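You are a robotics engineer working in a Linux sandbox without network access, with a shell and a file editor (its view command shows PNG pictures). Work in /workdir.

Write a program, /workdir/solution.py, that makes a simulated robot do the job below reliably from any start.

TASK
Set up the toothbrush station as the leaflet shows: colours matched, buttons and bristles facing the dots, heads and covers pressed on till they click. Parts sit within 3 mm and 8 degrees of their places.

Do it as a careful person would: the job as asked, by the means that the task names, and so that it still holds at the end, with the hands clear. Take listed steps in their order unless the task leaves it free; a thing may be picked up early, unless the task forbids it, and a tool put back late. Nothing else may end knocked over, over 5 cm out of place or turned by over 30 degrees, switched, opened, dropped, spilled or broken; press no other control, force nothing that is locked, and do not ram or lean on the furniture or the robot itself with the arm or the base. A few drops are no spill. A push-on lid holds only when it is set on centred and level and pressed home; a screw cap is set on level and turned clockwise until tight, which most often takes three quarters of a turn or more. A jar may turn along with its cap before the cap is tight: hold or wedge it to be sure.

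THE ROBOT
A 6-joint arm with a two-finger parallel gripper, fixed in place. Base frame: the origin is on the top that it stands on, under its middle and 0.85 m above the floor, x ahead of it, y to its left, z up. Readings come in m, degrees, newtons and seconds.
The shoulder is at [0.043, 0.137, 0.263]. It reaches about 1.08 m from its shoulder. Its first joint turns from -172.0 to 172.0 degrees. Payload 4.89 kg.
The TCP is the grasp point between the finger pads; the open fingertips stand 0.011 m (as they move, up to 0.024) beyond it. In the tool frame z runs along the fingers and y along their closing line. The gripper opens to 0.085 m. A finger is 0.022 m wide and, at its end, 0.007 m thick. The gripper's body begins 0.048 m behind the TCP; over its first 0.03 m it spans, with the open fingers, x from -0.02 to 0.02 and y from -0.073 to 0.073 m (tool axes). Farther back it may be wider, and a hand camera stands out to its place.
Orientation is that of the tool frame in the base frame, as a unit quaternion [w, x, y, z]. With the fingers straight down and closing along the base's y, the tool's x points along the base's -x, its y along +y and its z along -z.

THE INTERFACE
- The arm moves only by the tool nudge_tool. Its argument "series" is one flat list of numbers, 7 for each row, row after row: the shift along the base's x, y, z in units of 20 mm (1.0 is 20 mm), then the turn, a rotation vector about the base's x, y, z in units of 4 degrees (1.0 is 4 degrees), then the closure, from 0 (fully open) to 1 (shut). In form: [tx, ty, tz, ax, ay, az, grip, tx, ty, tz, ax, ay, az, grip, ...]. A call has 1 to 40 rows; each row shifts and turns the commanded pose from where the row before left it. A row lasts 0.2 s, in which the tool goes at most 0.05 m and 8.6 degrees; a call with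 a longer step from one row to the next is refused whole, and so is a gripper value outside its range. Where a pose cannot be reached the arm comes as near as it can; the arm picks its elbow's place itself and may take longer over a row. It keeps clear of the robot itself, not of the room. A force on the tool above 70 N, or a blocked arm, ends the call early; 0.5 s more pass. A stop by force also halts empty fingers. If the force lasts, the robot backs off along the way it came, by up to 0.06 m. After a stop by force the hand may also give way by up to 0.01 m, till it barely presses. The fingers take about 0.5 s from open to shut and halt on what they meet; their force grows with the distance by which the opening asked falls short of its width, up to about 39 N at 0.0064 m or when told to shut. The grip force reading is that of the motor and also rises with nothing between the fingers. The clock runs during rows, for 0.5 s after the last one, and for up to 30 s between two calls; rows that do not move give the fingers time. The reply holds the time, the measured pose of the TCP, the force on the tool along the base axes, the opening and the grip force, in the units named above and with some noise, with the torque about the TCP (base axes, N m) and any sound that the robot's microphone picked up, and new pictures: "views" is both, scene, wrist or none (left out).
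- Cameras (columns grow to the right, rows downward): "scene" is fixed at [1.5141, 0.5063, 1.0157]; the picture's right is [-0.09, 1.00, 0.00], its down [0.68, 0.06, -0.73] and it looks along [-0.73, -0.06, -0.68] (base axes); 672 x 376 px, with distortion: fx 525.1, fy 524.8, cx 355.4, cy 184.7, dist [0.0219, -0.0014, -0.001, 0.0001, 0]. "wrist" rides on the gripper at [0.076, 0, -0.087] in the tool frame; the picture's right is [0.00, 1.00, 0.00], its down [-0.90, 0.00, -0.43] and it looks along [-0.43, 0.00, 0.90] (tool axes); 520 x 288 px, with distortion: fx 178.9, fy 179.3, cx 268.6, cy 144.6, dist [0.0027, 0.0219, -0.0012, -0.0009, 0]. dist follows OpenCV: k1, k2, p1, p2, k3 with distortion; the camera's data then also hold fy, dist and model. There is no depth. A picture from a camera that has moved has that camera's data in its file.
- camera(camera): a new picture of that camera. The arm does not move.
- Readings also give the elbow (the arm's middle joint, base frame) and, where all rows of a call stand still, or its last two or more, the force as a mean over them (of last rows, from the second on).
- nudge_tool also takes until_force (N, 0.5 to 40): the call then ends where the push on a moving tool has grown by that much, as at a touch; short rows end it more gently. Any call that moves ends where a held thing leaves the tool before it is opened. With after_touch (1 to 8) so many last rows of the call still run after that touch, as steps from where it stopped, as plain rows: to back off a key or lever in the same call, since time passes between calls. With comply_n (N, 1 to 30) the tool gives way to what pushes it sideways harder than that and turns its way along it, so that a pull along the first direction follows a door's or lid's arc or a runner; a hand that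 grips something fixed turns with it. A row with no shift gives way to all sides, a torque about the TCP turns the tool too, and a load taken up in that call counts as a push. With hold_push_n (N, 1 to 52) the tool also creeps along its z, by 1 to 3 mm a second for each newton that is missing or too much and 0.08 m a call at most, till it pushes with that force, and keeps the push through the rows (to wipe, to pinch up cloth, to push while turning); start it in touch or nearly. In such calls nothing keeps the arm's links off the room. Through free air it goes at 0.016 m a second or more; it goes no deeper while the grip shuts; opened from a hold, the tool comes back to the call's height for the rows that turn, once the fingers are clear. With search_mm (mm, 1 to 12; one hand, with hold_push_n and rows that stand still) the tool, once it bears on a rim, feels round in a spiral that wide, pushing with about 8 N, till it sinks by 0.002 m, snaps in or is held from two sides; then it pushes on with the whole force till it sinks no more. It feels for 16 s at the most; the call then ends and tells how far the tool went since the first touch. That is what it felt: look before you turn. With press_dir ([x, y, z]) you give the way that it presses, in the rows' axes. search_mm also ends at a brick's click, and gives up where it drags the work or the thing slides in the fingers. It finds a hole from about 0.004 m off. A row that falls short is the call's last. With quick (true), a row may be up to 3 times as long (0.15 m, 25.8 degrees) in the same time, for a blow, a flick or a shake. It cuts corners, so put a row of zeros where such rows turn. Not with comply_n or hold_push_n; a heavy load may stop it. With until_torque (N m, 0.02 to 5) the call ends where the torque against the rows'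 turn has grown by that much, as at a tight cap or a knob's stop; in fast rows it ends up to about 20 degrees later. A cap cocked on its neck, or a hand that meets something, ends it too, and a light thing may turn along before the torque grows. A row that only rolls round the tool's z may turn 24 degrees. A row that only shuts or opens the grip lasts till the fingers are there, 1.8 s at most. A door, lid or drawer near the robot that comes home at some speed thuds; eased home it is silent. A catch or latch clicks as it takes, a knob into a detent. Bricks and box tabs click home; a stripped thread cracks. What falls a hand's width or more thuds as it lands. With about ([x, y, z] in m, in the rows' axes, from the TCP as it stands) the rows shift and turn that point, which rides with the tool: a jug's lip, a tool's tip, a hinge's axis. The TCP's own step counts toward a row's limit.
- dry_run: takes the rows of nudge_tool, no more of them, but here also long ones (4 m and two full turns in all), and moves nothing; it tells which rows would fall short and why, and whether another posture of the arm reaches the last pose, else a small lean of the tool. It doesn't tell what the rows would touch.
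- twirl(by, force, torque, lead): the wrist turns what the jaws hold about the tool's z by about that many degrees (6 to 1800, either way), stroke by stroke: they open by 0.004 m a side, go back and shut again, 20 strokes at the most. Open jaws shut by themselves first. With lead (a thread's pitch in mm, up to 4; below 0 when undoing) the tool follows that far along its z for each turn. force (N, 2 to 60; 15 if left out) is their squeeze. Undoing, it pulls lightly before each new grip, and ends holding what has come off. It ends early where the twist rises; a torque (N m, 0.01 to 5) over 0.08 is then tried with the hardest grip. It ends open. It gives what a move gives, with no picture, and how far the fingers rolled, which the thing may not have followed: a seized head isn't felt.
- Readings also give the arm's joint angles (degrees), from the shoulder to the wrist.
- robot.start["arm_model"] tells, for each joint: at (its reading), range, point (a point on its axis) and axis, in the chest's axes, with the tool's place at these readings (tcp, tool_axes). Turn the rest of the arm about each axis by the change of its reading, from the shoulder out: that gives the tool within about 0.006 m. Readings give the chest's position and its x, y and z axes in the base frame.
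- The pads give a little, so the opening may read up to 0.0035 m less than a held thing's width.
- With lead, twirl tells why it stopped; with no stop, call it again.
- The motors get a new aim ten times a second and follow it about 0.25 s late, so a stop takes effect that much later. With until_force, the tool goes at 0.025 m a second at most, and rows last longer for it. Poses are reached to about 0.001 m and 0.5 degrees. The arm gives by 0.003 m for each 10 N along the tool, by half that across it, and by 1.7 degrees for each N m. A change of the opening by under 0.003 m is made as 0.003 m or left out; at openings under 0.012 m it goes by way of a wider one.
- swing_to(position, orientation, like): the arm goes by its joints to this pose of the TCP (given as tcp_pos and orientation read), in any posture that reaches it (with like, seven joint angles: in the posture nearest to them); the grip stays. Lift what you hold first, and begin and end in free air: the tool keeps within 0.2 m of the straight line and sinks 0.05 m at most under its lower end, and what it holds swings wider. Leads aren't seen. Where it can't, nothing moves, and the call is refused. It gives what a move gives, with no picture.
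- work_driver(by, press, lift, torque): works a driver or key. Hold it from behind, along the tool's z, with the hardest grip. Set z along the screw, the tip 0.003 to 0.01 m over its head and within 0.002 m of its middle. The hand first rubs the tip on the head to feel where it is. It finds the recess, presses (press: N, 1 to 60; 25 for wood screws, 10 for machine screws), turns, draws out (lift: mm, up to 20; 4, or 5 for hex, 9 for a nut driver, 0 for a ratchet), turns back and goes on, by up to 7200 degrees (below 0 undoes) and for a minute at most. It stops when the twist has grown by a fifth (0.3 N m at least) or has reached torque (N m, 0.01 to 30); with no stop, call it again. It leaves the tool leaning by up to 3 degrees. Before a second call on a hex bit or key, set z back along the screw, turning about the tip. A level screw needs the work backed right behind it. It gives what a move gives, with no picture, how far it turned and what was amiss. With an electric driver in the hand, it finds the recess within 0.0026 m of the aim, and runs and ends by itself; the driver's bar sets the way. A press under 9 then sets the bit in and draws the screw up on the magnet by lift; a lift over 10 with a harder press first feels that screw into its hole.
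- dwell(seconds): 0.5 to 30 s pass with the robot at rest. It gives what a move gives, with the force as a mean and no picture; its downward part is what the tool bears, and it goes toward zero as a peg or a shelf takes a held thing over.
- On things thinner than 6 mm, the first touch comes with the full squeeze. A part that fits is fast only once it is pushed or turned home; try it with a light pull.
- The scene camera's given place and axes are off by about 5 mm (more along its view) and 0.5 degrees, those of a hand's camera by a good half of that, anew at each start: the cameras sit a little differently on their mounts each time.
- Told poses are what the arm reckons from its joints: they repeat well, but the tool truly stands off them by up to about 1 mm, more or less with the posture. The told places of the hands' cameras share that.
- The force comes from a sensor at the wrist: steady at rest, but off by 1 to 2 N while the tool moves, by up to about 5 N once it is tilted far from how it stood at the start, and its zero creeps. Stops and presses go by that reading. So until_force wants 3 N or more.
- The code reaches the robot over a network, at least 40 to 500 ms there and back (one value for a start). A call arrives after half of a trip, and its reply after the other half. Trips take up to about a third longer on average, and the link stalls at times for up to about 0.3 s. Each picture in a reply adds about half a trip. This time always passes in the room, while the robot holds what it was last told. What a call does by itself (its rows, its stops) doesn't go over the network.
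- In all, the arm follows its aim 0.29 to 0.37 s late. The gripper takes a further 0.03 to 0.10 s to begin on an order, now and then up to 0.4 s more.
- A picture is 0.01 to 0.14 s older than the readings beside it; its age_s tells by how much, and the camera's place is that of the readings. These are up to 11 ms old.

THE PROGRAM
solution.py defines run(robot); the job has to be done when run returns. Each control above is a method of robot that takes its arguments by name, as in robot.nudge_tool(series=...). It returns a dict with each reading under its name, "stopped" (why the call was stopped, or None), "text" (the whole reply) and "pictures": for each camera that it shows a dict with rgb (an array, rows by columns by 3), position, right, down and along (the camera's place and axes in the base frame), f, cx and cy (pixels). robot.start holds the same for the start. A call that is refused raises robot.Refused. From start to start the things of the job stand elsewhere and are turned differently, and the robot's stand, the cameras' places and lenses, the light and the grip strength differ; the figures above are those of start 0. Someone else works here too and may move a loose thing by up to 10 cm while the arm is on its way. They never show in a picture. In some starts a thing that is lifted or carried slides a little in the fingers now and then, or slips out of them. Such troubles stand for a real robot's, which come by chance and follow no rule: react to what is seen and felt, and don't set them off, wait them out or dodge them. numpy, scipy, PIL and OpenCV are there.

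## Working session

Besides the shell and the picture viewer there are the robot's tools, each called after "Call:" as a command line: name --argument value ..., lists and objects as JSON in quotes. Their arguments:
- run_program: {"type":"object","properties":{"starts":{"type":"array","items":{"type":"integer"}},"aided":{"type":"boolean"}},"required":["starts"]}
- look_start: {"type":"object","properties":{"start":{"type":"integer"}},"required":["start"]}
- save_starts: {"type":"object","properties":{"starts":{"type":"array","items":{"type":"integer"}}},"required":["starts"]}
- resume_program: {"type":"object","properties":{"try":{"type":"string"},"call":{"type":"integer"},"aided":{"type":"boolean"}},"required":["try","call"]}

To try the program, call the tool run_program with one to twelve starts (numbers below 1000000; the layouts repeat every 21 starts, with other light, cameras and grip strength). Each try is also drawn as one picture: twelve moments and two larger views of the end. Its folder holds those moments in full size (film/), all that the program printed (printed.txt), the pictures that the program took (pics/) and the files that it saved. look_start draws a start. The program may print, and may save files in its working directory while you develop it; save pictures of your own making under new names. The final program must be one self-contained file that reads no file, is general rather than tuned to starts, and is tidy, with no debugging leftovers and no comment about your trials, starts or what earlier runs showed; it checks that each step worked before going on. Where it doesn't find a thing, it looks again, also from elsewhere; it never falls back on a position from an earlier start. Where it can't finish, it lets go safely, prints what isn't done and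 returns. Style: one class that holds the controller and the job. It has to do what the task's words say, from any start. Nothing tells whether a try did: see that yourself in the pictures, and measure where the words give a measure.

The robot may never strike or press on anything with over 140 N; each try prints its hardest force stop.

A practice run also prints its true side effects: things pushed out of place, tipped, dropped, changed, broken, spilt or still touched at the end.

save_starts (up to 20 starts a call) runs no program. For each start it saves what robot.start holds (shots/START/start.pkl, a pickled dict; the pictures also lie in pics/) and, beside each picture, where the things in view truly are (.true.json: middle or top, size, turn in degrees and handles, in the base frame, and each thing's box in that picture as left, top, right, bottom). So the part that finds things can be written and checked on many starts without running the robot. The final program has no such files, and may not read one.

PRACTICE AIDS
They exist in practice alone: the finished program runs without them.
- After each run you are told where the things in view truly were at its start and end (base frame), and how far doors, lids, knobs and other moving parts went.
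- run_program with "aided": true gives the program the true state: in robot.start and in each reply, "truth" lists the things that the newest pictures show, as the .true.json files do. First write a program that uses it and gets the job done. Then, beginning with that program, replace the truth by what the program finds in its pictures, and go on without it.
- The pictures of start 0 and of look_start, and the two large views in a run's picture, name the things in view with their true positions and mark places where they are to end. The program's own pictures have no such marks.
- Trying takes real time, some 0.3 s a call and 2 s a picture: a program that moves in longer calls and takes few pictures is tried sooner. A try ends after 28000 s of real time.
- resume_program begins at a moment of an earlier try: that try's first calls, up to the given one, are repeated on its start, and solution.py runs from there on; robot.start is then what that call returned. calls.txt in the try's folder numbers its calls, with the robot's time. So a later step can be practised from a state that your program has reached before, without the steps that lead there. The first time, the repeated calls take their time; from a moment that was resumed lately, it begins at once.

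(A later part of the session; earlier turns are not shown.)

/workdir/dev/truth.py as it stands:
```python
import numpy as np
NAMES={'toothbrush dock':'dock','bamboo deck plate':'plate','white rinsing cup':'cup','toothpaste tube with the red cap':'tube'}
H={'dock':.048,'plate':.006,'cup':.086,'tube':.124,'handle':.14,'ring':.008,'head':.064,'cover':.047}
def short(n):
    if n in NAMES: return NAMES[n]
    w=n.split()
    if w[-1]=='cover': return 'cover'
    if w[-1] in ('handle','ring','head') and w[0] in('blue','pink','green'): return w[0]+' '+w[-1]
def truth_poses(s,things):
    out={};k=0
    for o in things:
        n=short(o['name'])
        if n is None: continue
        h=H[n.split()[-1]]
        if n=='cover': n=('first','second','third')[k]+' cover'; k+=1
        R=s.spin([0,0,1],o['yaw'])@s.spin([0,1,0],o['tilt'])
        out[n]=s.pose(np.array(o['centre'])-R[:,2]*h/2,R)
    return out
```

```bash
cd /workdir; sed -n 294,350p solution.py; sed -n 1180,1480p solution.py
```

```text
        """Free space round each ball of the hand, a load and the arm, at each set of joint angles."""
        balls = self.hand_balls(gap) if load is None else np.vstack([self.hand_balls(gap), load])
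        good = ~np.isnan(q).any(1)
        T, links, radii = self.forward(q[good])
        points = np.einsum("nij,kj->nki", T[:, :3, :3], balls[:, :3]) + T[:, None, :3, 3]
        free = np.full((len(q), len(balls) + len(radii)), -1.0)
        free[good] = self.distance(np.concatenate([points, links], 1), skip) - np.r_[balls[:, 3], radii + 0.008]
        shoulder = np.linalg.norm(points - links[:, :1], axis=2) - balls[:, 3] - 0.08
        free[good, :len(balls)] = np.minimum(free[good, :len(balls)], shoulder)
        return free

    def load(self):
        """Balls that fill the held part, and the room it would take if it slid down, in the tool frame."""
        if self.held is None:
            return None
        balls = []
        for low, high, x, y in BULK[self.kind(self.held)]:
            r = max(min(x, y or x, (high - low) / 2), 0.006)
            span = lambda a, b: np.linspace(a + r, b - r, max(1, int(np.ceil((b - a) / (1.6 * r)))))
            places = [(i, j) for i in span(-x, x) for j in span(-y, y)] if y else [(0, 0)]
            balls += [[i, j, k, r if y else x] for i, j in places for k in span(low, high)]
        balls = np.c_[self.apply(self.in_hand, np.array(balls)[:, :3]), np.array(balls)[:, 3]]
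        return balls if self.held == "plate" else np.vstack([balls, balls - SAG * np.r_[self.tool[2, :3], 0]])

    def overhang(self, tools):
        """How far beyond the brink a stack of tool poses brings the held part, which could slip out there."""
        if self.held is None:
            return np.zeros(tools.shape[:-2])
        return np.maximum(BRINK - (np.linalg.inv(self.bench) @ tools @ self.in_hand)[..., 1, 3], 0)

    # -------------------------------------------------------------------- motion

    def note(self, reply):
        self.reading = reply
        w, x, y, z = reply["orientation"]
        self.tool = self.pose(reply["tcp_pos"], Rotation.from_quat([x, y, z, w]).as_matrix())
        self.gap = reply["finger_gap"]
        self.sounds += [line for line in reply["text"].splitlines() if line.startswith("heard")]
        return reply

    def follow(self, path, **options):
        """Command a list of tool poses, one row each; returns why the arm stopped early, or None."""
        path = [T for a, b in zip([self.aim] + path, path) for T in self.segment(a, b, 0.045, 8.2)]
        for first in range(0, len(path), 40):
            rows = []
            for T in path[first:first + 40]:
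                turn = Rotation.from_matrix(T[:3, :3] @ self.aim[:3, :3].T).as_rotvec(degrees=True)
                rows += [*((T[:3, 3] - self.aim[:3, 3]) / 0.02), *(turn / 4), self.closure]
                self.aim = T
            reply = self.note(self.robot.nudge_tool(series=[round(float(v), 5) for v in rows], **options))
            stopped = reply["stopped"] or ("out of reach" if "out of reach" in reply["text"] else None)
            if stopped or "hold_push_n" in options:
                self.aim = self.pose(self.tool[:3, 3], self.aim[:3, :3] if self.angle_to(self.aim) < 2 else self.tool[:3, :3])
                return stopped
        return None

    def angle_to(self, T):
            if name in self.poses and (name != "plate" or name in self.done):
                T, (_, top, *half) = self.poses[name], BULK[name][0]
                height[(np.abs(self.apply(np.linalg.inv(T), points)[..., :2]) < half).all(-1)] = T[2, 3] + top
        return height

    def carrier(self, name):
        kind = SEATS[self.kind(name)][0]
        if kind == "dock":
            return kind
        return (COLOURS[COVERS.index(name)] if name in COVERS else name.split()[0]) + " " + kind

    def seat(self, name):
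        """The pose in which a part belongs. A head's turn is midway between its handle's and the dock's."""
        x, y, _ = WELLS.get(name, (0, 0, 0))
        T, dock = self.poses[self.carrier(name)], self.poses["dock"]
        return T @ self.upright([x, y, SEATS[self.kind(name)][1]], self.wrap(self.heading(dock) - self.heading(T)) / 2)

    # ------------------------------------------------------------ taking and setting down

    def approach(self, name, grasp):
        """Bring the open hand near a part, ready for a grasp."""
        self.grasp, goal = grasp, self.poses[name] @ grasp.pose
        grasp.out = self.way_out(name, goal)
        self.tried.append(goal)
        self.reshape(grasp.opening)
        if not self.travel(self.moved(goal, 0.06 * grasp.out), rest=4):
            raise Setback("no clear way to the " + name)

    def seize(self, name, T):
        """Go the last stretch to a part and shut the fingers on it."""
        grasp, goal = self.grasp, T @ self.grasp.pose
        self.settle(self.moved(goal, 0.035 * grasp.out), grasp.out)
        if self.glide(goal, 0.005, rest=2, until_force=6) and self.differs(self.tool, goal, (grasp.depth + 0.003) / 2, 2):
            raise Setback("the hand met something on its way to the " + name)
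        self.grip(name)
        if not -(0.02 if name == "tube" else 0.007) < self.gap - grasp.width < 0.007 or self.gap < 0.003:
            raise Setback("the " + name + " is not in the hand")

    def take(self, name, grasp, views):
        """Pick a part up, after a last look at it from just above."""
        planned = self.poses[name]
        self.approach(name, grasp)
        last = [self.snap()]
        seen = not self.gone(name, last) and self.examine(name, views + last)
        T = self.carried(planned, self.poses[name], name)
        if not seen or self.differs(planned, T, 0.005, 10):
            raise Setback("the " + name + " is no longer where it was")
        self.seize(name, T)
        self.held, self.in_hand = name, np.linalg.inv(self.tool) @ T
        self.in_hand[1, 3] = np.linalg.inv(grasp.pose)[1, 3]
        grasp.gap, grasp.source = self.gap, T
        self.sounds.clear()
        if self.shift(0.03 * UP, 0.005) or self.shift(0.025 * UP, 0.01, rest=4):
            raise Setback("the " + name + " did not come up")
        self.check_load()

    def grip(self, name):
        """Shut the fingers; on the soft tube only until they hold it."""
        if name != "tube":
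            return self.set_gap(0)
        for gap in np.arange(self.gap - 0.0064, 0, -0.0032):
            self.set_gap(gap)
            if self.reading["finger_force"] > 11.5:
                break

    def holding(self):
        return self.gap > self.grasp.gap - 0.005 and self.reading["finger_force"] > 5

    def check_load(self):
        """See that the part is still in the hand, and how the plate or the soft tube sits there now. Gives the picture."""
        name, view = self.held, self.snap()
        if not self.holding():
            raise Setback("the " + name + " slipped out")
        if name in SHIFTING:
            leeway, reach = SHIFTING[name]
            fit = self.refine(name, self.tool @ self.in_hand, [view], leeway, self.tool[:3, :3], reach)
            if fit.share > 0.35:
                self.in_hand = np.linalg.inv(self.tool) @ fit.pose
        return view

    def carried(self, before, after, name):
        """A newly measured pose, turned about its own axis like the earlier one if the part is round."""
        if self.kind(name) not in ROUND:
            return after
        return after @ self.pose(rotation=self.spin(UP, self.heading(np.linalg.inv(after) @ before)))

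    def tool_for(self, T):
        """The tool pose that brings the held part to a pose."""
        return T @ np.linalg.inv(self.in_hand)

    def rise_over(self, T):
        """How far the held part stands above a pose."""
        return (self.tool @ self.in_hand)[2, 3] - T[2, 3]

    def hover(self, T, height):
        """Carry the held part to a height above a pose and check it there. Gives the picture."""
        if not self.travel(self.moved(self.tool_for(T), height * UP), rest=4):
            raise Setback("no clear way for the " + self.held)
        return self.check_load()

    def lower(self, T, height):
        """Lower the held part from a height onto a pose until it touches; gives how far above the pose that was."""
        early = self.settle(self.moved(self.tool_for(T), height * UP), until_force=6)
        return self.rise_over(T) if early else self.touch(T)

    def touch(self, T):
        touched = self.glide(self.moved(self.tool_for(T), -0.012 * UP), 0.004, until_force=4)
        if not self.holding():
            raise Setback("the " + self.held + " slipped out")
        return self.rise_over(T) if touched else -np.inf

    def feel_in(self, T, lead, caught):
        """Lower the held part into a seat, trying beside it while it lands on the rim; True once it is caught."""
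        rise = self.lower(T, lead + 0.004)
        for offset in FEELERS:
            if rise < caught:
                break
            self.shift(0.0035 * UP)
            self.glide(self.moved(self.tool_for(T), offset + (rise + 0.0035) * UP), rest=2)
            rise = self.touch(self.moved(T, offset))
        return -np.inf < rise < caught

    def press(self, name, T):
        """Press the held part straight down onto a seat, harder until it clicks, then ease off; True if it is home."""
        for force in PRESSED[self.kind(name)]:
            self.follow([self.aim] * 10, hold_push_n=force, press_dir=[0, 0, -1])
            clicked = any("snap" in sound or "click" in sound for sound in self.sounds)
            if clicked:
                break
        self.follow([self.aim] * 10, hold_push_n=2, press_dir=[0, 0, -1])
        if clicked or self.holding() and self.rise_over(T) < HEAD_TRAVEL / 2:
            self.clicked.add(name)
        return name in self.clicked

    def insert(self, name, turn):
        """Bring the held part onto its seat, turned so on it, press it on if it is one that clicks, and let go."""
        kind = self.kind(name)
        carrier, _, lead, caught, _ = SEATS[kind]
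        for attempt in range(3):
            if attempt or name == "plate":
                self.recheck(name)
            view = self.hover(self.seat(name) @ turn, lead + 0.02)
            if name != "plate" and self.gone("plate", [view]):
                continue
            if name != "plate" and carrier == "dock":
                self.examine("plate", [view])
            end = self.seat(name) @ turn
            if self.feel_in(end, lead, caught) and (kind not in PRESSED or self.press(name, end)):
                return self.release(end)
            self.draw((lead + 0.02 + SAG - self.rise_over(end)) * UP)
        self.tried.append(self.tool_for(self.seat(name) @ turn))
        self.faith[name] = -0.1
        raise Setback("the " + name + " does not go into its place")

    def twist(self, name, degrees):
        """Turn the tube, or a finished brush by its cover, in its well."""
        if name in COVERS:
            self.poses[name] = self.seat(name)
        T = self.poses[name]
        end = T @ self.upright([0, 0, 0], degrees)
        for grasp, _ in self.plan(name, T, lambda grasp: [end] if grasp.pitch <= SEATS[self.kind(name)][4] else [], False):
            if np.ptp(self.solve(np.array([T, end]) @ grasp.pose)[:, 5]) < 60:
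                self.approach(name, grasp)
                self.seize(name, T)
                self.follow(self.segment(self.aim, end @ grasp.pose, 0.005, 2) + [end @ grasp.pose] * 2)
                return self.let_go(name)
        raise Setback("the hand can't get at the " + name)

    def set_down(self, T):
        self.hover(T, 0.04)
        self.lower(T, 0.015)
        self.release(T)

    def park(self):
        """Set the held part down at a free spot, or else where it came from."""
        name, ends = self.held, [self.grasp.source]
        if name != "plate" and self.grasp.pitch < 70:
            ends = [end for spot in self.free_spots(name) for end in self.turned(self.pose(spot))] + ends
        costs = self.rate(name, self.tool_for(np.array(ends)), [self.grasp] * len(ends)).min(0)
        costs[-1] = min(costs[-1] + 10, 1e6)
        self.set_down(ends[np.argmin(costs)])

    def release(self, T):
        """Let go of the held part over a pose."""
        name, self.held = self.held, None
        here = self.tool @ self.in_hand
        self.poses[name] = self.moved(T, (here[:3, 3] - T[:3, 3]) * [1, 1, 0])
        self.let_go(name)

    def let_go(self, name):
        """Open the fingers a little and draw them back."""
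        self.set_gap(self.grasp.opening)
        out = self.way_out(name, self.tool)
        self.draw(0.02 * out)
        self.shift(0.04 * out, 0.012)

    # ------------------------------------------------------------------ measuring

    def survey(self):
        """Find the leaflet, which tells how the bench runs, and then all the things of the job."""
        scene = self.robot.start["pictures"]["scene"]
        eye, along = np.array(scene["position"]), np.array(scene["along"])
        centre = eye - along * eye[2] / along[2]
        self.bench, self.mount = self.upright(centre, self.bearing(centre)) @ self.pose([0, 0.11, 0]), np.eye(4)
        self.poses, self.lost = {}, set()
        self.fixtures.update(leaflet=[], clutter=[self.block(-0.35, -0.3, 0.6, 0.4, 0.3)])
        self.shift(max(0.36 - self.tool[2, 3], 0) * UP)
        views = self.find_leaflet()
        self.fence([*CLUTTER, (*BENCH, 0.15)])
        self.find_all(views + self.overview())
        leaflet = self.settle_on("leaflet", self.bench, views, 2.4)
        if leaflet.share > self.enough("leaflet"):
            self.bench = leaflet.pose
        self.fence(CLUTTER)
        self.calibrate()
        return True

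    def fence(self, extents):
        """Note the leaflet's board and these blocks as things to keep off."""
        board = self.bench @ LEAFLET @ self.pose([0, 0.152, -0.006])
        self.fixtures["leaflet"] = [(board, np.array([0.213, 0.156, 0.008]), False)]
        self.fixtures["clutter"] = [self.block(*extent) for extent in extents]

    def block(self, left, front, right, back, top):
        """A solid that stands on the bench."""
        middle = [(left + right) / 2, (front + back) / 2, top / 2]
        return self.bench @ self.pose(middle), np.array([right - left, back - front, top]) / 2, False

    def find_leaflet(self):
        """Take the bench's frame from the leaflet, as seen from two places at least. Gives the pictures."""
        views = []
        for u, lean in ((-0.15, 5), (0.07, 5), (-0.04, -8), (0.18, 12), (-0.26, 12)):
            place = self.apply(self.bench, [u, -0.15 + 0.02 * (self.round % 3), 0.45])
            views += self.visit(self.pose(place, self.hand(self.heading(self.bench) + 90, lean)))
            if len(views) > 1:
                self.balance(views)
                leaflet = self.detect("leaflet", views, (-0.3, -0.2, 0.3, 0.2))
                if leaflet:
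                    self.bench = leaflet.pose
                    return views
        raise Setback("the leaflet is not to be seen")

    def visit(self, tool):
        """The picture from a tool pose, in a list that is empty if the hand can't go there."""
        free = self.clearance(self.solve(tool[None]), self.gap, load=self.load()).min() > 0.014
        return [self.snap()] if free and self.travel(tool, rest=4) else []

    def overview(self, seen=()):
        """Pictures along the whole bench: from the front, or else from other sides than those seen."""
        front = self.unit(UP - 0.5 * self.bench[:3, 1])
        places = sorted((self.apply(self.bench, [u, -0.08, 0]) for u in (-0.27, -0.04, 0.19, 0.38)),
                        key=lambda place: np.linalg.norm(place - self.tool[:3, 3]))
        return [view for place in places
                for view in self.look(place, 1, (-0.06, 0, 0.25), seen=seen, leans=(0, 15, 30),
                                      prefer=lambda rays: -3 * rays @ (UP if seen else front))]

    def around(self, point, reach):
        """The part of the bench round a point."""
        middle = np.clip(self.apply(np.linalg.inv(self.bench), point)[:2], BENCH[:2], BENCH[2:])
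        return np.r_[np.maximum(middle - reach, BENCH[:2]), np.minimum(middle + reach, BENCH[2:])]

    def find_all(self, views):
        """Find every thing in the pictures of the bench, looking again for what they don't show."""
        def find(name, *areas):
            for again in (False, True):
                if again:
                    views.extend(self.overview(seen=views))
                for area in (*areas, BENCH):
                    fit = self.detect(name, views, area)
                    if fit:
                        self.poses[name] = fit.pose
                        return fit.pose
            if self.round < 2 or self.kind(name) not in SMALL:
                raise Setback("the " + name + " is not to be seen")
            self.poses[name] = self.upright(self.poses["plate"][:3, 3])  # all that is left is that the plate hides it
            self.lost.add(name)

        find("dock")
        self.fit_camera(views, "dock")
        plate = find("plate")
        self.fit_camera(views, "dock", "plate")
        handles = [find(colour + " handle")[:3, 3] for colour in COLOURS]
        rack = np.median(handles, axis=0) - 0.058 * self.bench[:3, 1]
        tray = plate @ self.pose([0.042, 0.036, -plate[2, 3]])
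        for name, middle in (("rack", rack), ("tray", tray[:3, 3])):
            fit = self.detect(name, views, self.around(middle, 0.04))
            if fit:
                self.poses[name] = fit.pose
        if abs(plate[2, 3] - BATTENS) < 0.003:
            self.poses.setdefault("tray", tray)
        for name in ORDER:
            if name not in self.poses:
                find(name, *[self.around(rack, 0.1)] * (self.kind(name) in ("ring", "head")))

    def fit_camera(self, views, *names):
        """Fit level things and the seat of the hand's camera together; gives the least share found."""
        for reach in (0.012, 0.003):
            fits = self.fit({name: (self.poses[name], np.eye(3), (0.02, 0.02, 0.0001, 0.1, 0.1, 10)) for name in names},
                            views, reach, True)
            self.poses.update({name: fit.pose for name, fit in fits.items()})
            for view in views:
```

```bash
cd /workdir; sed -n 1480,1755p solution.py
```

```text
            for view in views:
                view.maps.pop("free hand", None)
        return min(fit.share for fit in fits.values())

    def calibrate(self):
        """Find how the hand's camera really sits, from close pictures of the dock and, if it lies level, the plate."""
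        stations = [("plate", 0.1, 0), ("dock", 0.22, 90)] + [("dock", 0.11, azimuth) for azimuth in (90, 0, -90, 180)]
        for _ in range(3):
            views = []
            for name, height, azimuth in stations:
                for change in (0, 25, -25, 50, -50):
                    rotation = self.hand(self.heading(self.bench) + azimuth + change)
                    view = self.visit(self.pose(self.poses[name][:3, 3] + height * UP, rotation))
                    if view:
                        views += view
                        break
            mount = self.mount
            for names in (("dock", "plate"), ("dock",)):
                if self.fit_camera(views, *names) > 0.75:
                    self.calibrated = True
                    return
                self.mount = mount
            self.locate("dock")
        raise Setback("the hand's camera can't be checked against the dock")

    def inspect(self, name, count=2, seen=()):
        """Close pictures of a thing, from the sides that tell most about it."""
        T, kind = self.poses[name], self.kind(name)
        spot = (0.02, 0, 0.06) if kind in SMALL else (0.01, 0, 0.09)
        if self.held == "plate":
            spot = (0.03, -0.17 * np.sign(self.in_hand[1, 3]), 0.13)  # past the plate's nearer end
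        prefer = None
        if 30 < self.tilt(T) < 150:
            prefer = lambda rays: 4 * np.abs(rays @ T[:3, 2])
        elif kind in ("handle", "head", "tube"):
            prefer = lambda rays: 4 * np.maximum(rays @ T[:3, 1], -0.6)
        views = self.look(self.middle(name, T), count, spot, (name,), seen, prefer=prefer)
        if kind in ("head", "tube") and self.tilt(T) < 30:
            top = self.apply(T, [0, 0, BULK[kind][-1][1]])
            views += self.look(top, 1, self.eye[:3, 3] + [-0.008, 0, 0.065], (name,), leans=(0, 15),
                               prefer=lambda rays: -20 * rays[:, 2])
        return views

    def gone(self, name, views):
        """Whether pictures have a good view of a thing's place and do not show it there."""
        fit = self.settle_on(name, self.poses[name], views)
        return fit.count > 40 * len(views) and fit.share < 0.6 * self.enough(name)

    def examine(self, name, views):
        """Measure a thing near where it is believed to be; False if the pictures don't show it there."""
        if name in self.done and self.kind(name) == "handle":
            fit = self.refine(name, self.poses[name], views, (0.002, 0.002, 0.0001, 0.5, 0.5, 0.3), reach=0.004)
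        else:
            fit = (self.settle_on if name in self.done else self.measure)(name, self.poses[name], views)
        if fit.share < self.enough(name):
            return False
        self.update(name, fit.pose)
        return True

    def recheck(self, name):
        """Measure again the thing that a part is set on or through; search for the station if it has moved."""
        carrier = self.carrier(name)
        if carrier == "dock" or not self.examine(carrier, self.inspect(carrier)):
            self.locate("dock" if name == "plate" else "plate")

    def update(self, name, T):
        """Note a thing's new pose. The fitted plate stands for the dock, and what is set on it goes along."""
        if name == "plate" and name in self.done:
            change = T @ np.linalg.inv(self.poses[name])
            if np.abs(self.apply(change - np.eye(4), self.apply(T, np.array(PINS)))).max() > 0.0015:
                self.poses.update({part: change @ self.poses[part] for part in self.done})
            self.poses["dock"] = T @ self.pose([0, 0, -SEATS["plate"][1]])
        self.poses[name] = T

    def locate(self, name):
        """Measure a thing from close by, and search for it if it is not where it was. Gives the pictures."""
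        for searched in range(4):
            if self.lost:
                self.search(name)
            views = self.inspect(name)
            fit = self.orient(name, self.poses[name], views)
            if fit.share > self.enough(name) and fit.margin < 0.06:
                views += self.inspect(name, seen=views)
                fit = self.orient(name, fit.pose, views)
            if fit.share > self.enough(name):
                self.update(name, fit.pose)
                self.faith[name] = min(fit.margin, 0.1)
                return views
            self.lost.add(name)
            if searched:
                self.decoys.append((name, self.middle(name, self.poses[name])))
        raise Setback("the " + name + " is not to be found")

    def loose(self):
        """The things that may get moved about; the fitted plate stands for the whole station."""
        station = "plate" if "plate" in self.done else "dock"
        return [station] + [name for name in self.poses if name not in ("dock", self.held, *self.done)]

    def check_neighbours(self, name, views):
        """Search for the things round a part if its pictures don't show them all in their places."""
        self.lost.update(other for other in self.loose() if other not in (name, "rack", "tray")
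                         and np.linalg.norm(self.poses[other][:2, 3] - self.poses[name][:2, 3]) < 0.16
                         and self.gone(other, views))
        if self.lost:
            self.search()

    def search(self, *wanted):
        """Look over the whole bench, note where everything is now, and find what is lost.

        A small part that is not wanted yet may stay lost for now: it may lie under one that comes before it."""
        self.retreat([self.gap], 0.22)
        seen = []
        for _ in range(3):
            seen += self.overview(seen)
            for name in self.loose():
                if name not in self.lost and not self.examine(name, seen) and self.gone(name, seen):
                    self.lost.add(name)
            for name in filter(self.lost.__contains__, self.loose()):
                fit = self.detect(name, seen, self.around(self.poses[name][:3, 3], 0.14)) or self.detect(name, seen, BENCH)
                if fit:
                    self.update(name, fit.pose)
                    self.faith.pop(name, None)
                if fit or name in ("rack", "tray"):
                    self.lost.remove(name)
            if not self.lost:
                return
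        if any(name in wanted or self.kind(name) not in SMALL for name in self.lost):
            self.decoys.clear()
            raise Setback("the " + " and the ".join(self.lost) + " can't be found")

    # -------------------------------------------------------------------- the job

    def run(self):
        """Do the leaflet's steps in order; whatever goes wrong, end with the hand empty and say what is left."""
        left = [*ORDER, "last check"]
        try:
            self.persist(self.survey)
            for name in ORDER:
                if self.kind(name) == "handle" and not any(self.kind(part) == "handle" for part in self.done):
                    for cover in COVERS:
                        if self.tilt(self.poses[cover]) > 30:
                            self.persist(self.stand_up, cover)
                self.persist(self.install, name)
                self.done.append(left.pop(0))
            self.persist(self.locate, "plate")
            for cover in COVERS:
                self.persist(self.true_up, self.carrier(cover), cover)
            self.persist(self.true_up, "tube", "tube")
            left.clear()
        except Exception as trouble:
            print("Stopped:", trouble)
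        for step in [self.recover, self.put_down] * bool(left) + [self.withdraw]:
            try:
                step()
            except (Setback, self.robot.Refused) as trouble:
                print("While withdrawing:", trouble)
        print("Not done: " + ", ".join(left) if left else "The toothbrush station is set up.")

    def persist(self, step, *part):
        """Repeat a step until it finds its work done, clearing up after each setback."""
        setbacks, troubled = 0, False
        for self.round in range(16):
            try:
                if troubled:
                    self.recover()
                if troubled and self.calibrated:
                    self.reshape(0.085)
                    self.search(*part)
                troubled = False
                if step(*part):
                    return
            except (Setback, self.robot.Refused) as trouble:
                print("Setback:", trouble)
                setbacks, troubled = setbacks + 1, True
                if setbacks > 7:
                    break
        raise Setback("too many tries at the " + (part[0] if part else "survey of the bench"))

    def install(self, name):
        """Look at a part and, unless it is in its place, bring it one move nearer to that."""
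        kind = self.kind(name)
        self.reshape(0.085)
        if SEATS[kind][0] != "dock" and self.off_seat(name)[0] > 0.015:
            self.recheck(name)
        views = self.locate(name)
        distance, turn = self.off_seat(name)
        if kind not in PRESSED and distance < 0.003 and turn < min(4 + self.round / 2, 6.5):
            return True
        self.check_neighbours(name, views)
        options = self.plan_fitting(name, kind in ROUND)
        if not options and kind in ("handle", "tube"):
            options = self.plan_fitting(name, True)
        if options:
            grasp, end = options[0]
            self.take(name, grasp, views)
            self.insert(name, np.linalg.inv(self.seat(name)) @ end)
        else:
            self.restage(name, views)
        return name in self.clicked

    def stand_up(self, name):
        """Look at a part and, unless it stands upright, bring it one move nearer to that."""
        self.reshape(0.085)
        views = self.locate(name)
        if self.tilt(self.poses[name]) < 30:
            return True
        self.check_neighbours(name, views)
        self.restage(name, views)
        return False

    def true_up(self, name, hold):
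        """Look at a part in its well and, unless it faces the dots, turn it so by what there is to hold."""
        self.reshape(0.085)
        fit = self.refine(name, self.poses[name], self.inspect(name), (0.003, 0.003, 0.0001, 0.5, 0.5, 8))
        if fit.share < self.enough(name):
            raise Setback("the " + name + " is no longer where it was")
        self.poses[name] = fit.pose
        turn = self.wrap(self.heading(self.poses["dock"]) - self.heading(fit.pose))
        if abs(turn) < min(4 + self.round / 2, 6):
            return True
        self.twist(hold, turn)
        self.poses[name] = fit.pose @ self.upright([0, 0, 0], turn)
        return False

    def off_seat(self, name):
        """How far a part is from its place: distance and degrees."""
        off = np.linalg.inv(self.seat(name)) @ self.poses[name]
        return np.linalg.norm(off[:3, 3]), max(self.tilt(off), 0 if self.kind(name) in ROUND else abs(self.heading(off)))

    def restage(self, name, views):
        """Stand a part at a free spot, or else lay it there so that it can be stood up next."""
        spots = self.free_spots(name)
        standing = (option for spot in spots for option in self.plan_standing(name, self.poses[name], spot))
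        laying = [(option, spot) for spot in spots for option in self.plan_laying(name, spot)[:12]]
        promising = (option for option, spot in laying if self.plan_standing(name, option[1], spot))
        for grasp, end in chain(standing, promising, (option for option, _ in laying)):
            self.take(name, grasp, views)
            return self.set_down(end)
        raise Setback("the hand can't get at the " + name)

    def recover(self):
        """Ease off, set down what is still held, and draw the open hand up, feeling for obstacles all the way."""
        self.wary = True
        if self.held and not self.holding():
            self.mislay()
        if not self.held:
            self.set_gap(max(self.gap, self.grasp.opening if self.grasp else 0))
        self.draw(0.04 * UP, until_force=10)
        if self.held:
            self.park()
        self.retreat([self.gap], 0.22)
        self.wary = False

    def mislay(self):
        """Guess where a part fell: back to where it came from, onto its seat, or else somewhere under the hand."""
        name, self.held = self.held, None
        under = (self.tool @ self.in_hand)[:3, 3] * [1, 1, 0]
        unpressed = self.moved(self.seat(name), HEAD_TRAVEL * UP * (self.kind(name) == "head"))
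        places = [T for T in (self.grasp.source, unpressed) if np.linalg.norm(T[:2, 3] - under[:2]) < 0.012]
        self.poses[name] = places[0] if places else self.upright(under)
        if not places:
            self.lost.add(name)

    def put_down(self):
        """As a last resort, lower what is held until it rests on something, and let go of it there."""
        if self.held:
            self.shift(-self.tool[2, 3] * UP, 0.005, until_force=4)
            self.release(self.tool @ self.in_hand)

    def withdraw(self):
        """Take the hand to where it is clear of everything."""
        self.travel(self.pose(self.apply(self.bench, [-0.1, -0.2, 0.4]), self.hand(self.heading(self.bench) + 90)))


def run(robot):
    Station(robot).run()
```

```bash
cd /workdir; awk '{ if (NR>1) printf "%s:%s:%.1f ", $1, substr($4,1,1), $2-p; p=$2}' runs/035_start197/calls.txt | fold -w 200; echo; ls runs/035_start197/pics | wc -l; cat dev/sheet.py; cat build.sh; cat dev/foot_dev.py; for d in runs/035_*; do echo "== $d"; cat $d/printed.txt; done
```

```text
2:n:4.6 3:c:0.4 4:n:3.9 5:c:0.4 6:n:5.8 7:c:0.4 8:n:4.1 9:c:0.4 10:n:5.7 11:c:0.4 12:n:7.3 13:c:0.4 14:n:34.0 15:c:0.5 16:n:4.6 17:c:0.5 18:n:4.0 19:c:0.4 20:n:4.7 21:c:0.4 22:n:4.9 23:c:0.4 24:n:4.7 
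25:c:0.4 26:n:4.6 27:c:0.4 28:n:5.0 29:c:0.4 30:n:2.5 31:n:7.1 32:c:0.4 33:n:2.9 34:n:2.3 35:n:2.8 36:n:2.3 37:n:2.2 38:n:2.5 39:c:0.4 40:n:6.2 41:c:0.4 42:n:6.9 43:c:0.4 44:n:4.2 45:c:0.4 46:n:2.9 47
:n:2.2 48:n:2.1 49:n:1.6 50:n:2.3 51:n:1.8 52:n:1.7 53:n:2.5 54:c:0.4 55:n:4.3 56:c:0.4 57:n:6.2 58:c:0.4 59:n:6.4 60:c:0.5 61:n:2.3 62:n:6.5 63:c:0.4 64:n:2.8 65:n:2.2 66:n:3.1 67:n:2.3 68:n:2.2 69:n
:2.5 70:c:0.4 71:n:6.6 72:c:0.4 73:n:2.7 74:n:2.3 75:n:2.0 76:n:1.2 77:n:1.7 78:n:1.5 79:n:1.2 80:n:1.7 81:n:1.7 82:n:1.2 83:n:1.6 84:n:2.6 85:n:1.6 86:n:2.2 87:n:1.9 88:n:1.6 89:n:2.7 90:c:0.4 91:n:4
.3 92:c:0.4 93:n:5.7 94:c:0.5 95:n:7.0 96:c:0.4 97:n:3.9 98:c:0.4 99:n:2.7 100:n:9.1 101:c:0.4 102:n:3.0 103:n:2.3 104:n:2.8 105:n:2.0 106:n:1.5 107:n:1.4 108:n:1.5 109:n:1.6 110:n:1.7 111:n:2.2 112:n
:2.4 113:c:0.4 114:n:6.8 115:c:0.4 116:n:2.8 117:n:2.2 118:n:3.0 119:n:1.6 120:n:2.3 121:n:1.8 122:n:1.8 123:n:5.2 124:c:0.4 125:n:4.0 126:c:0.4 127:n:4.8 128:c:0.4 129:n:7.7 130:c:0.4 131:n:2.9 132:c
:0.4 133:n:3.8 134:n:6.6 135:c:0.4 136:n:2.7 137:n:2.2 138:n:3.1 139:n:1.6 140:n:2.3 141:n:2.4 142:c:0.4 143:n:8.6 144:c:0.4 145:n:3.0 146:n:2.3 147:n:2.0 148:n:1.7 149:n:2.2 150:n:1.9 151:n:1.6 152:n
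:3.7 153:c:0.4 154:n:4.3 155:c:0.4 156:n:2.8 157:c:0.4 158:n:4.5 159:c:0.4 160:n:3.8 161:n:4.9 162:c:0.4 163:n:4.4 164:c:0.5 165:n:3.2 166:c:0.4 167:n:7.3 168:c:0.4 169:n:10.3 170:c:0.4 171:n:4.3 172:
c:0.4 173:n:6.5 174:c:0.4 175:n:3.6 176:c:0.4 177:n:2.8 178:n:6.0 179:c:0.4 180:n:2.9 181:n:2.3 182:n:3.0 183:n:1.6 184:n:2.3 185:n:2.4 186:c:0.5 187:n:6.4 188:c:0.4 189:n:2.8 190:n:2.3 191:n:2.9 192:
n:1.6 193:n:2.3 194:n:1.8 195:n:1.9 196:n:3.0 197:c:0.5 198:n:3.9 199:c:0.4 200:n:4.9 201:c:0.4 202:n:3.9 203:c:0.4 204:n:2.8 205:n:6.9 206:c:0.4 207:n:2.7 208:n:2.8 209:n:1.7 210:n:2.2 211:n:2.4 212:
c:0.4 213:n:4.7 214:c:0.4 215:n:2.7 216:n:3.0 217:n:1.6 218:n:2.3 219:n:1.8 220:n:1.9 221:n:4.3 222:c:0.4 223:n:3.8 224:c:0.4 225:n:5.1 226:c:0.4 227:n:3.9 228:c:0.4 229:n:2.5 230:n:7.3 231:c:0.4 232:
n:2.7 233:n:2.2 234:n:2.9 235:n:1.7 236:n:2.2 237:n:2.4 238:c:0.4 239:n:6.2 240:c:0.4 241:n:2.7 242:n:2.2 243:n:2.9 244:n:1.7 245:n:2.3 246:n:1.8 247:n:2.0 248:n:3.5 249:c:0.4 250:n:3.9 251:c:0.4 252:
n:6.7 253:c:0.4 254:n:6.4 255:c:0.5 256:n:6.0 257:c:0.4 258:n:4.3 259:c:0.4 260:n:2.3 261:n:6.1 262:c:0.4 263:n:2.9 264:n:2.9 265:n:1.6 266:n:2.2 267:n:2.5 268:c:0.4 269:n:5.2 270:c:0.4 271:n:2.8 272:
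n:3.0 273:n:1.7 274:n:2.2 275:n:1.8 276:n:1.9 277:n:4.5 278:c:0.4 279:n:5.3 280:c:0.5 281:n:3.0 282:c:0.4 283:n:4.6 284:c:0.4 285:n:4.7 286:c:0.4 287:n:5.7 288:c:0.4 289:n:2.3 290:n:3.1 291:c:0.4 292:
n:2.7 293:n:3.1 294:n:1.9 295:n:2.2 296:n:2.5 297:c:0.4 298:n:5.9 299:c:0.5 300:n:2.7 301:n:2.2 302:n:3.0 303:n:1.7 304:n:2.2 305:n:1.9 306:n:1.8 307:n:4.5 308:c:0.4 309:n:4.8 310:c:0.4 311:n:4.5 312:
c:0.4 313:n:3.9 314:c:0.4 315:n:4.7 316:c:0.5 317:n:3.8 318:c:0.5 319:n:2.3 320:n:8.1 321:c:0.4 322:n:2.9 323:n:2.3 324:n:3.0 325:n:1.7 326:n:2.2 327:n:2.4 328:c:0.5 329:n:5.3 330:c:0.5 331:n:2.7 332:
n:2.3 333:n:3.0 334:n:1.7 335:n:2.2 336:n:1.8 337:n:1.9 338:n:4.1 339:c:0.4 340:n:4.8 341:c:0.4 342:n:4.1 343:c:0.5 344:n:5.0 345:c:0.4 346:n:4.9 347:c:0.5 348:n:4.3 349:c:0.4 350:n:6.4 351:c:0.4 352:
n:2.6 353:n:3.3 354:c:0.4 355:n:3.1 356:n:2.2 357:n:2.8 358:n:1.7 359:n:2.2 360:n:2.4 361:c:0.5 362:n:5.7 363:c:0.4 364:n:2.8 365:n:2.2 366:n:2.0 367:n:3.0 368:n:3.1 369:n:1.6 370:n:2.3 371:n:1.8 372:
n:1.9 373:n:1.8 374:n:5.3 375:c:0.4 376:n:4.6 377:c:0.5 378:n:5.0 379:c:0.5 380:n:3.6 381:c:0.4 382:n:6.6 383:c:0.4 384:n:2.6 385:n:7.4 386:c:0.4 387:n:2.8 388:n:2.3 389:n:3.0 390:n:1.8 391:n:2.3 392:
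n:2.4 393:c:0.4 394:n:5.4 395:c:0.4 396:n:2.7 397:n:2.3 398:n:2.0 399:n:3.1 400:n:3.0 401:n:1.7 402:n:2.2 403:n:1.8 404:n:1.9 405:n:1.8 406:n:6.4 407:c:0.4 408:n:3.9 409:c:0.4 410:n:3.9 411:c:0.4 412:
n:4.1 413:c:0.4 414:n:4.8 415:c:0.4 416:n:2.5 417:n:1.8 418:n:6.0 419:c:0.4 420:n:3.0 421:n:3.1 422:n:1.6 423:n:2.2 424:n:2.5 425:c:0.4 426:n:5.6 427:c:0.4 428:n:2.7 429:n:1.9 430:n:3.0 431:n:3.1 432:
n:2.0 433:n:2.3 434:n:1.8 435:n:1.9 436:n:1.8 437:n:5.4 438:c:0.4 439:n:3.9 440:c:0.4 441:n:7.9 442:c:0.4 443:n:4.4 444:c:0.5 445:n:2.3 446:n:4.1 447:c:0.4 448:n:3.0 449:n:2.2 450:n:3.0 451:n:1.6 452:
n:2.3 453:n:2.4 454:c:0.5 455:n:4.9 456:c:0.5 457:n:2.7 458:n:2.2 459:n:3.6 460:n:3.0 461:n:3.1 462:n:1.6 463:n:2.2 464:n:1.9 465:n:1.6 466:n:4.9 467:c:0.4 468:n:4.6 469:c:0.4 470:n:8.7 471:c:0.4 472:
n:4.5 473:c:0.4 474:n:2.2 475:n:5.2 476:c:0.4 477:n:2.8 478:n:3.0 479:n:1.8 480:n:2.3 481:n:2.4 482:c:0.4 483:n:5.4 484:c:0.4 485:n:2.7 486:n:2.3 487:n:3.6 488:n:3.0 489:n:3.1 490:n:1.7 491:n:2.2 492:
n:1.9 493:n:1.8 494:n:4.4 495:c:0.4 496:n:3.8 497:c:0.5 498:n:7.5 499:c:0.4 500:n:3.7 501:c:0.4 502:n:2.0 503:n:5.3 504:c:0.5 505:n:2.7 506:n:2.2 507:n:3.1 508:n:1.6 509:n:2.2 510:n:2.5 511:c:0.4 512:
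n:5.6 513:c:0.4 514:n:2.7 515:n:2.3 516:n:3.5 517:n:3.0 518:n:3.1 519:n:1.6 520:n:2.2 521:n:1.8 522:n:5.6 523:c:0.4 524:n:9.6 525:n:1.8 526:c:0.4 527:n:2.4 528:n:9.9 529:n:3.2 530:c:0.4 531:n:3.7 532:
c:0.4 533:n:3.6 534:c:0.5 535:n:4.5 536:c:0.4 537:n:4.1 538:c:0.4 539:n:3.7 540:c:0.4 541:n:2.9 542:c:0.4 543:n:6.8 544:c:0.5 545:n:3.7 546:c:0.4 547:n:4.8 
316
import cv2,numpy as np,sys,glob
d=sys.argv[1]; calls=[int(l.split()[0]) for l in open(d+'/calls.txt') if l.split()[-1]=='camera']
pics=sorted((f for f in glob.glob(d+'/pics/*_wrist.png') if '/000_' not in f),key=lambda f:int(f.split('/')[-1].split('_')[0]))
if len(calls)>len(pics): calls=calls[-len(pics):]
of=dict(zip(calls,pics)); ims=[]
for n in map(int,sys.argv[2:]):
    im=cv2.imread(of[n]); cv2.putText(im,str(n),(5,22),0,.8,(0,0,255),2); ims.append(im)
while len(ims)%3: ims.append(ims[0]*0)
cv2.imwrite('/workdir/tmp/a.png',np.vstack([np.hstack(ims[i:i+3]) for i in range(0,len(ims),3)])); print(len(calls),len(pics))
#!/bin/bash
cd /workdir; cat src/*.py ${1:-dev/foot_final.py} > solution.py; python3 -c "import ast;ast.parse(open('solution.py').read())"; wc -l solution.py


import sys, os, time, pickle, copy, traceback
sys.path.insert(0, '/workdir/dev')
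from devtools import *
from truth import truth_poses, short, H


class Dev(Station):
    def __init__(s, robot):
        s.log = open('dev.log', 'w'); s.true = {}; s.kept = []; s.raw = []; s.notes = []
        super().__init__(robot)
        s.learn(robot.start, 'start')

    def say(s, *a):
        print(f"[{s.robot.n} {s.reading['time_s']:.0f}s]", *a, file=s.log, flush=True)

    def learn(s, reply, why=''):
        s.fresh = set()
        for o in reply.get('truth') or []:
            n = short(o['name'])
            if n is None: continue
            c = np.array(o['centre'])
            if n == 'cover':
                known = [k for k in s.true if k.startswith('cover')]
                free = [k for k in known if k not in s.fresh]
                if why == 'start' or len(known) < 3 and min([np.linalg.norm(s.true[k][0] - c) for k in known] + [1]) > .02: n = f'cover{len(known)}'
                else:
                    n = min(free, key=lambda k: np.linalg.norm(s.true[k][0] - c))
                    if np.linalg.norm(s.true[n][0] - c) > .004 and getattr(s, 'lastcover', None) in free: n = s.lastcover
            if n in s.true and np.linalg.norm(s.true[n][0] - c) > .004 and n != getattr(s, 'touched', None) and not (n.startswith('cover') and 'cover' in str(getattr(s, 'touched', ''))):
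                s.say('!!! MOVED', n, (s.true[n][0] * 1000).round(), '->', (c * 1000).round(), o['yaw'], o['tilt']); s.notes.append('moved ' + n)
            s.true[n] = c, o['yaw'], o['tilt']; s.fresh.add(n)

    def err(s, name, T):
        k = s.kind(name)
        if k not in H: return ''
        m = s.apply(T, [0, 0, H[k] / 2])
        keys = [q for q in s.true if q.startswith('cover')] if k == 'cover' else [name] * (name in s.true)
        if not keys: return ''
        key = min(keys, key=lambda q: np.linalg.norm(s.true[q][0] - m)); c, yaw, tilt = s.true[key]
        if k == 'cover': s.nearcover = key
        y = '' if k in ROUND else f' y{s.wrap(s.heading(T) - yaw):.0f}'
        return f"err{((m - c) * 1000).round(1)}{y} t{s.tilt(T):.0f}/{tilt}" + ('' if key in s.fresh else ' (old)')

    def snap(s):
        r = s.robot.camera(camera='wrist'); s.learn(r); v = s.view_of(r['pictures']['wrist'])
        w = copy.copy(v); w.maps = {}; w.n = s.robot.n; w.truth = r.get('truth'); w.held = s.held; w.in_hand = s.in_hand; s.kept.append(w)
        return v

    def keep(s, tag):
        d = {k: v for k, v in s.__dict__.items() if k not in ('robot', 'models', 'log', 'kept')}
        pickle.dump(d, open(f'ck_{s.robot.n}.pkl', 'wb')); s.say('== ck', tag)
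        pickle.dump(s.kept, open(f'views_{s.robot.n}.pkl', 'wb')); s.kept = []

    def survey(s):
        if s.calibrated: return True
        super().survey(); s.say('mount', d6(s, s.mount, np.eye(4)), 'bench', s.bench[:3, 3], s.heading(s.bench))
        for n, T in s.poses.items(): s.say('  found', n, s.err(n, T))
        return True

    def persist(s, step, *part):
        if not part: return super().persist(step)
        if part[0] in s.done and step.__name__ == 'install': s.done.remove(part[0]); return
        s.keep(step.__name__ + ' ' + part[0]); super().persist(step, *part)

    def detect(s, name, views, area):
        f = super().detect(name, views, area)
        if f is None or s.done or name == 'leaflet': s.say('detect', name, f and (round(f.share, 2), f.count, s.err(name, f.pose)))
        return f

    def fit_camera(s, views, *n):
        r = super().fit_camera(views, *n); s.say('camera', len(views), round(r, 2), d6(s, s.mount, np.eye(4))); return r

    def orient(s, name, T, views):
        f = super().orient(name, T, views)
        if sys._getframe(1).f_code.co_name in ('locate', 'true_up'): s.say('locate', name, len(views), f'share {f.share:.2f} n{f.count} margin {f.margin:.2f}', s.err(name, f.pose))
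        return f

    def examine(s, name, views):
        r = super().examine(name, views); f = s.lastfit
        if not r or not getattr(s, 'quiet', 0): s.say('examine', name, len(views), f'share {f.share:.2f} n{f.count}', s.err(name, f.pose))
        return r

    def refine(s, *a, **k):
        s.lastfit = super().refine(*a, **k); return s.lastfit

    def gone(s, name, view):
        r = super().gone(name, view)
        if r or s.lastfit.share < .4 and s.lastfit.count > 40: s.say('gone?', name, r, f'share {s.lastfit.share:.2f} n{s.lastfit.count}')
        return r

    def off_seat(s, name):
        r = super().off_seat(name)
        if r[0] < .015: s.say('off seat', name, f'{r[0] * 1000:.1f}mm {r[1]:.1f}deg')
        return r

    def take(s, name, grasp, views):
        s.touched = name; s.err(name, s.poses[name])
        if 'cover' in name: s.lastcover = getattr(s, 'nearcover', None)
        s.say('take', name, grasp.style[1] * 1000, round(grasp.style[0], 3), grasp.style[2:]); super().take(name, grasp, views); s.say('  gap', s.gap, s.reading['finger_force'])

    def twist(s, name, deg):
        s.touched = name; s.say('twist', name, round(deg, 1)); s.notes.append('twist'); super().twist(name, deg)

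    def search(s, *w):
        s.say('search', s.lost); s.notes.append('search ' + ','.join(s.lost)); s.quiet = True
        try: super().search(*w)
        finally: s.quiet = False

    def trace(s, what, name, *a):
        if what == 'load':
            f = a[0]; s.say('load', name, 'kept', s.err(name, s.tool @ s.in_hand), '| fit', s.err(name, f.pose), f'share {f.share:.2f} n{f.count}')
        elif what == 'SETBACK': s.say('SETBACK', a[0], s.sounds); s.notes.append(str(a[0])[:90])
        elif what == 'push': s.say('push', a[0], s.sounds, f'z{s.tool[2, 3] * 1000:.1f}', s.reading.get('mean force'), s.reading['stopped'] or '')
        elif what == 'touch': s.say('touch', name, f'{a[0] * 1000:.1f}')
        else: s.say(what, name, *a); s.notes.append(what)

    def verdict(s):
        s.touched = 'cover'; r = s.robot.camera(camera='scene'); s.learn(r)
        if 'dock' not in s.true: return
        s.learn(s.robot.camera(camera='wrist'))
        c, yaw, _ = s.true['dock']; D = s.upright(c * [1, 1, 0], yaw); out = []
        for n in ORDER:
            k = s.kind(n); x, y, _ = WELLS.get(n if k not in ('ring', 'head', 'cover') else s.carrier(n), (0, 0, 0))
            want = s.apply(D, [x, y, SEATS[k][1] + .014 * (SEATS[k][0] != 'dock') + H[k] / 2])
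            key = min((q for q in s.true if q.startswith('cover')), key=lambda q: np.linalg.norm(s.true[q][0] - want)) if k == 'cover' else n
            c, yw, tl = s.true[key]; e = np.linalg.norm(c - want) * 1000; a = 0 if k in ROUND else s.wrap(yw - yaw)
            out.append(f"{n[0] + k[:3]} {e:.1f}" + (f"/{a:.0f}" if k not in ROUND else '') + (f" t{tl}" if tl > 1 else '') + ('!!' if e > 2.9 or abs(a) > 7 or tl > 7 else ''))
        s.say('VERDICT', ' | '.join(out)); print(' | '.join(out))


def run(robot):
    s = Dev(Logged(robot))
    if os.path.exists('/workdir/tmp/resume.txt') and robot.start['time_s'] > 0:
        restore(s, open('/workdir/tmp/resume.txt').read().strip()); s.robot.n = 1000
    try:
        s.run()
    except Exception:
        s.say(traceback.format_exc()); print(traceback.format_exc()[-600:])
    s.keep('end'); s.verdict(); print('notes', s.notes, 'cpu', round(time.process_time()))
== runs/035_start191
Setback: the first cover is no longer where it was
The toothbrush station is set up.
== runs/035_start192
The toothbrush station is set up.
== runs/035_start193
The toothbrush station is set up.
== runs/035_start195
The toothbrush station is set up.
== runs/035_start197
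The toothbrush station is set up.
== runs/035_start199
Setback: the arm was stopped on its way: stopped in row 7: the held thing left the tool; the commanded pose is now the measured one
The toothbrush station is set up.
== runs/035_start201
Setback: the plate can't be found
The toothbrush station is set up.
== runs/035_start202
Setback: the third cover is no longer where it was
The toothbrush station is set up.
== runs/035_start204
The toothbrush station is set up.
== runs/035_start206
Setback: the hand met something on its way to the third cover
The toothbrush station is set up.
== runs/035_start208
The toothbrush station is set up.
== runs/035_start213
The toothbrush station is set up.
```

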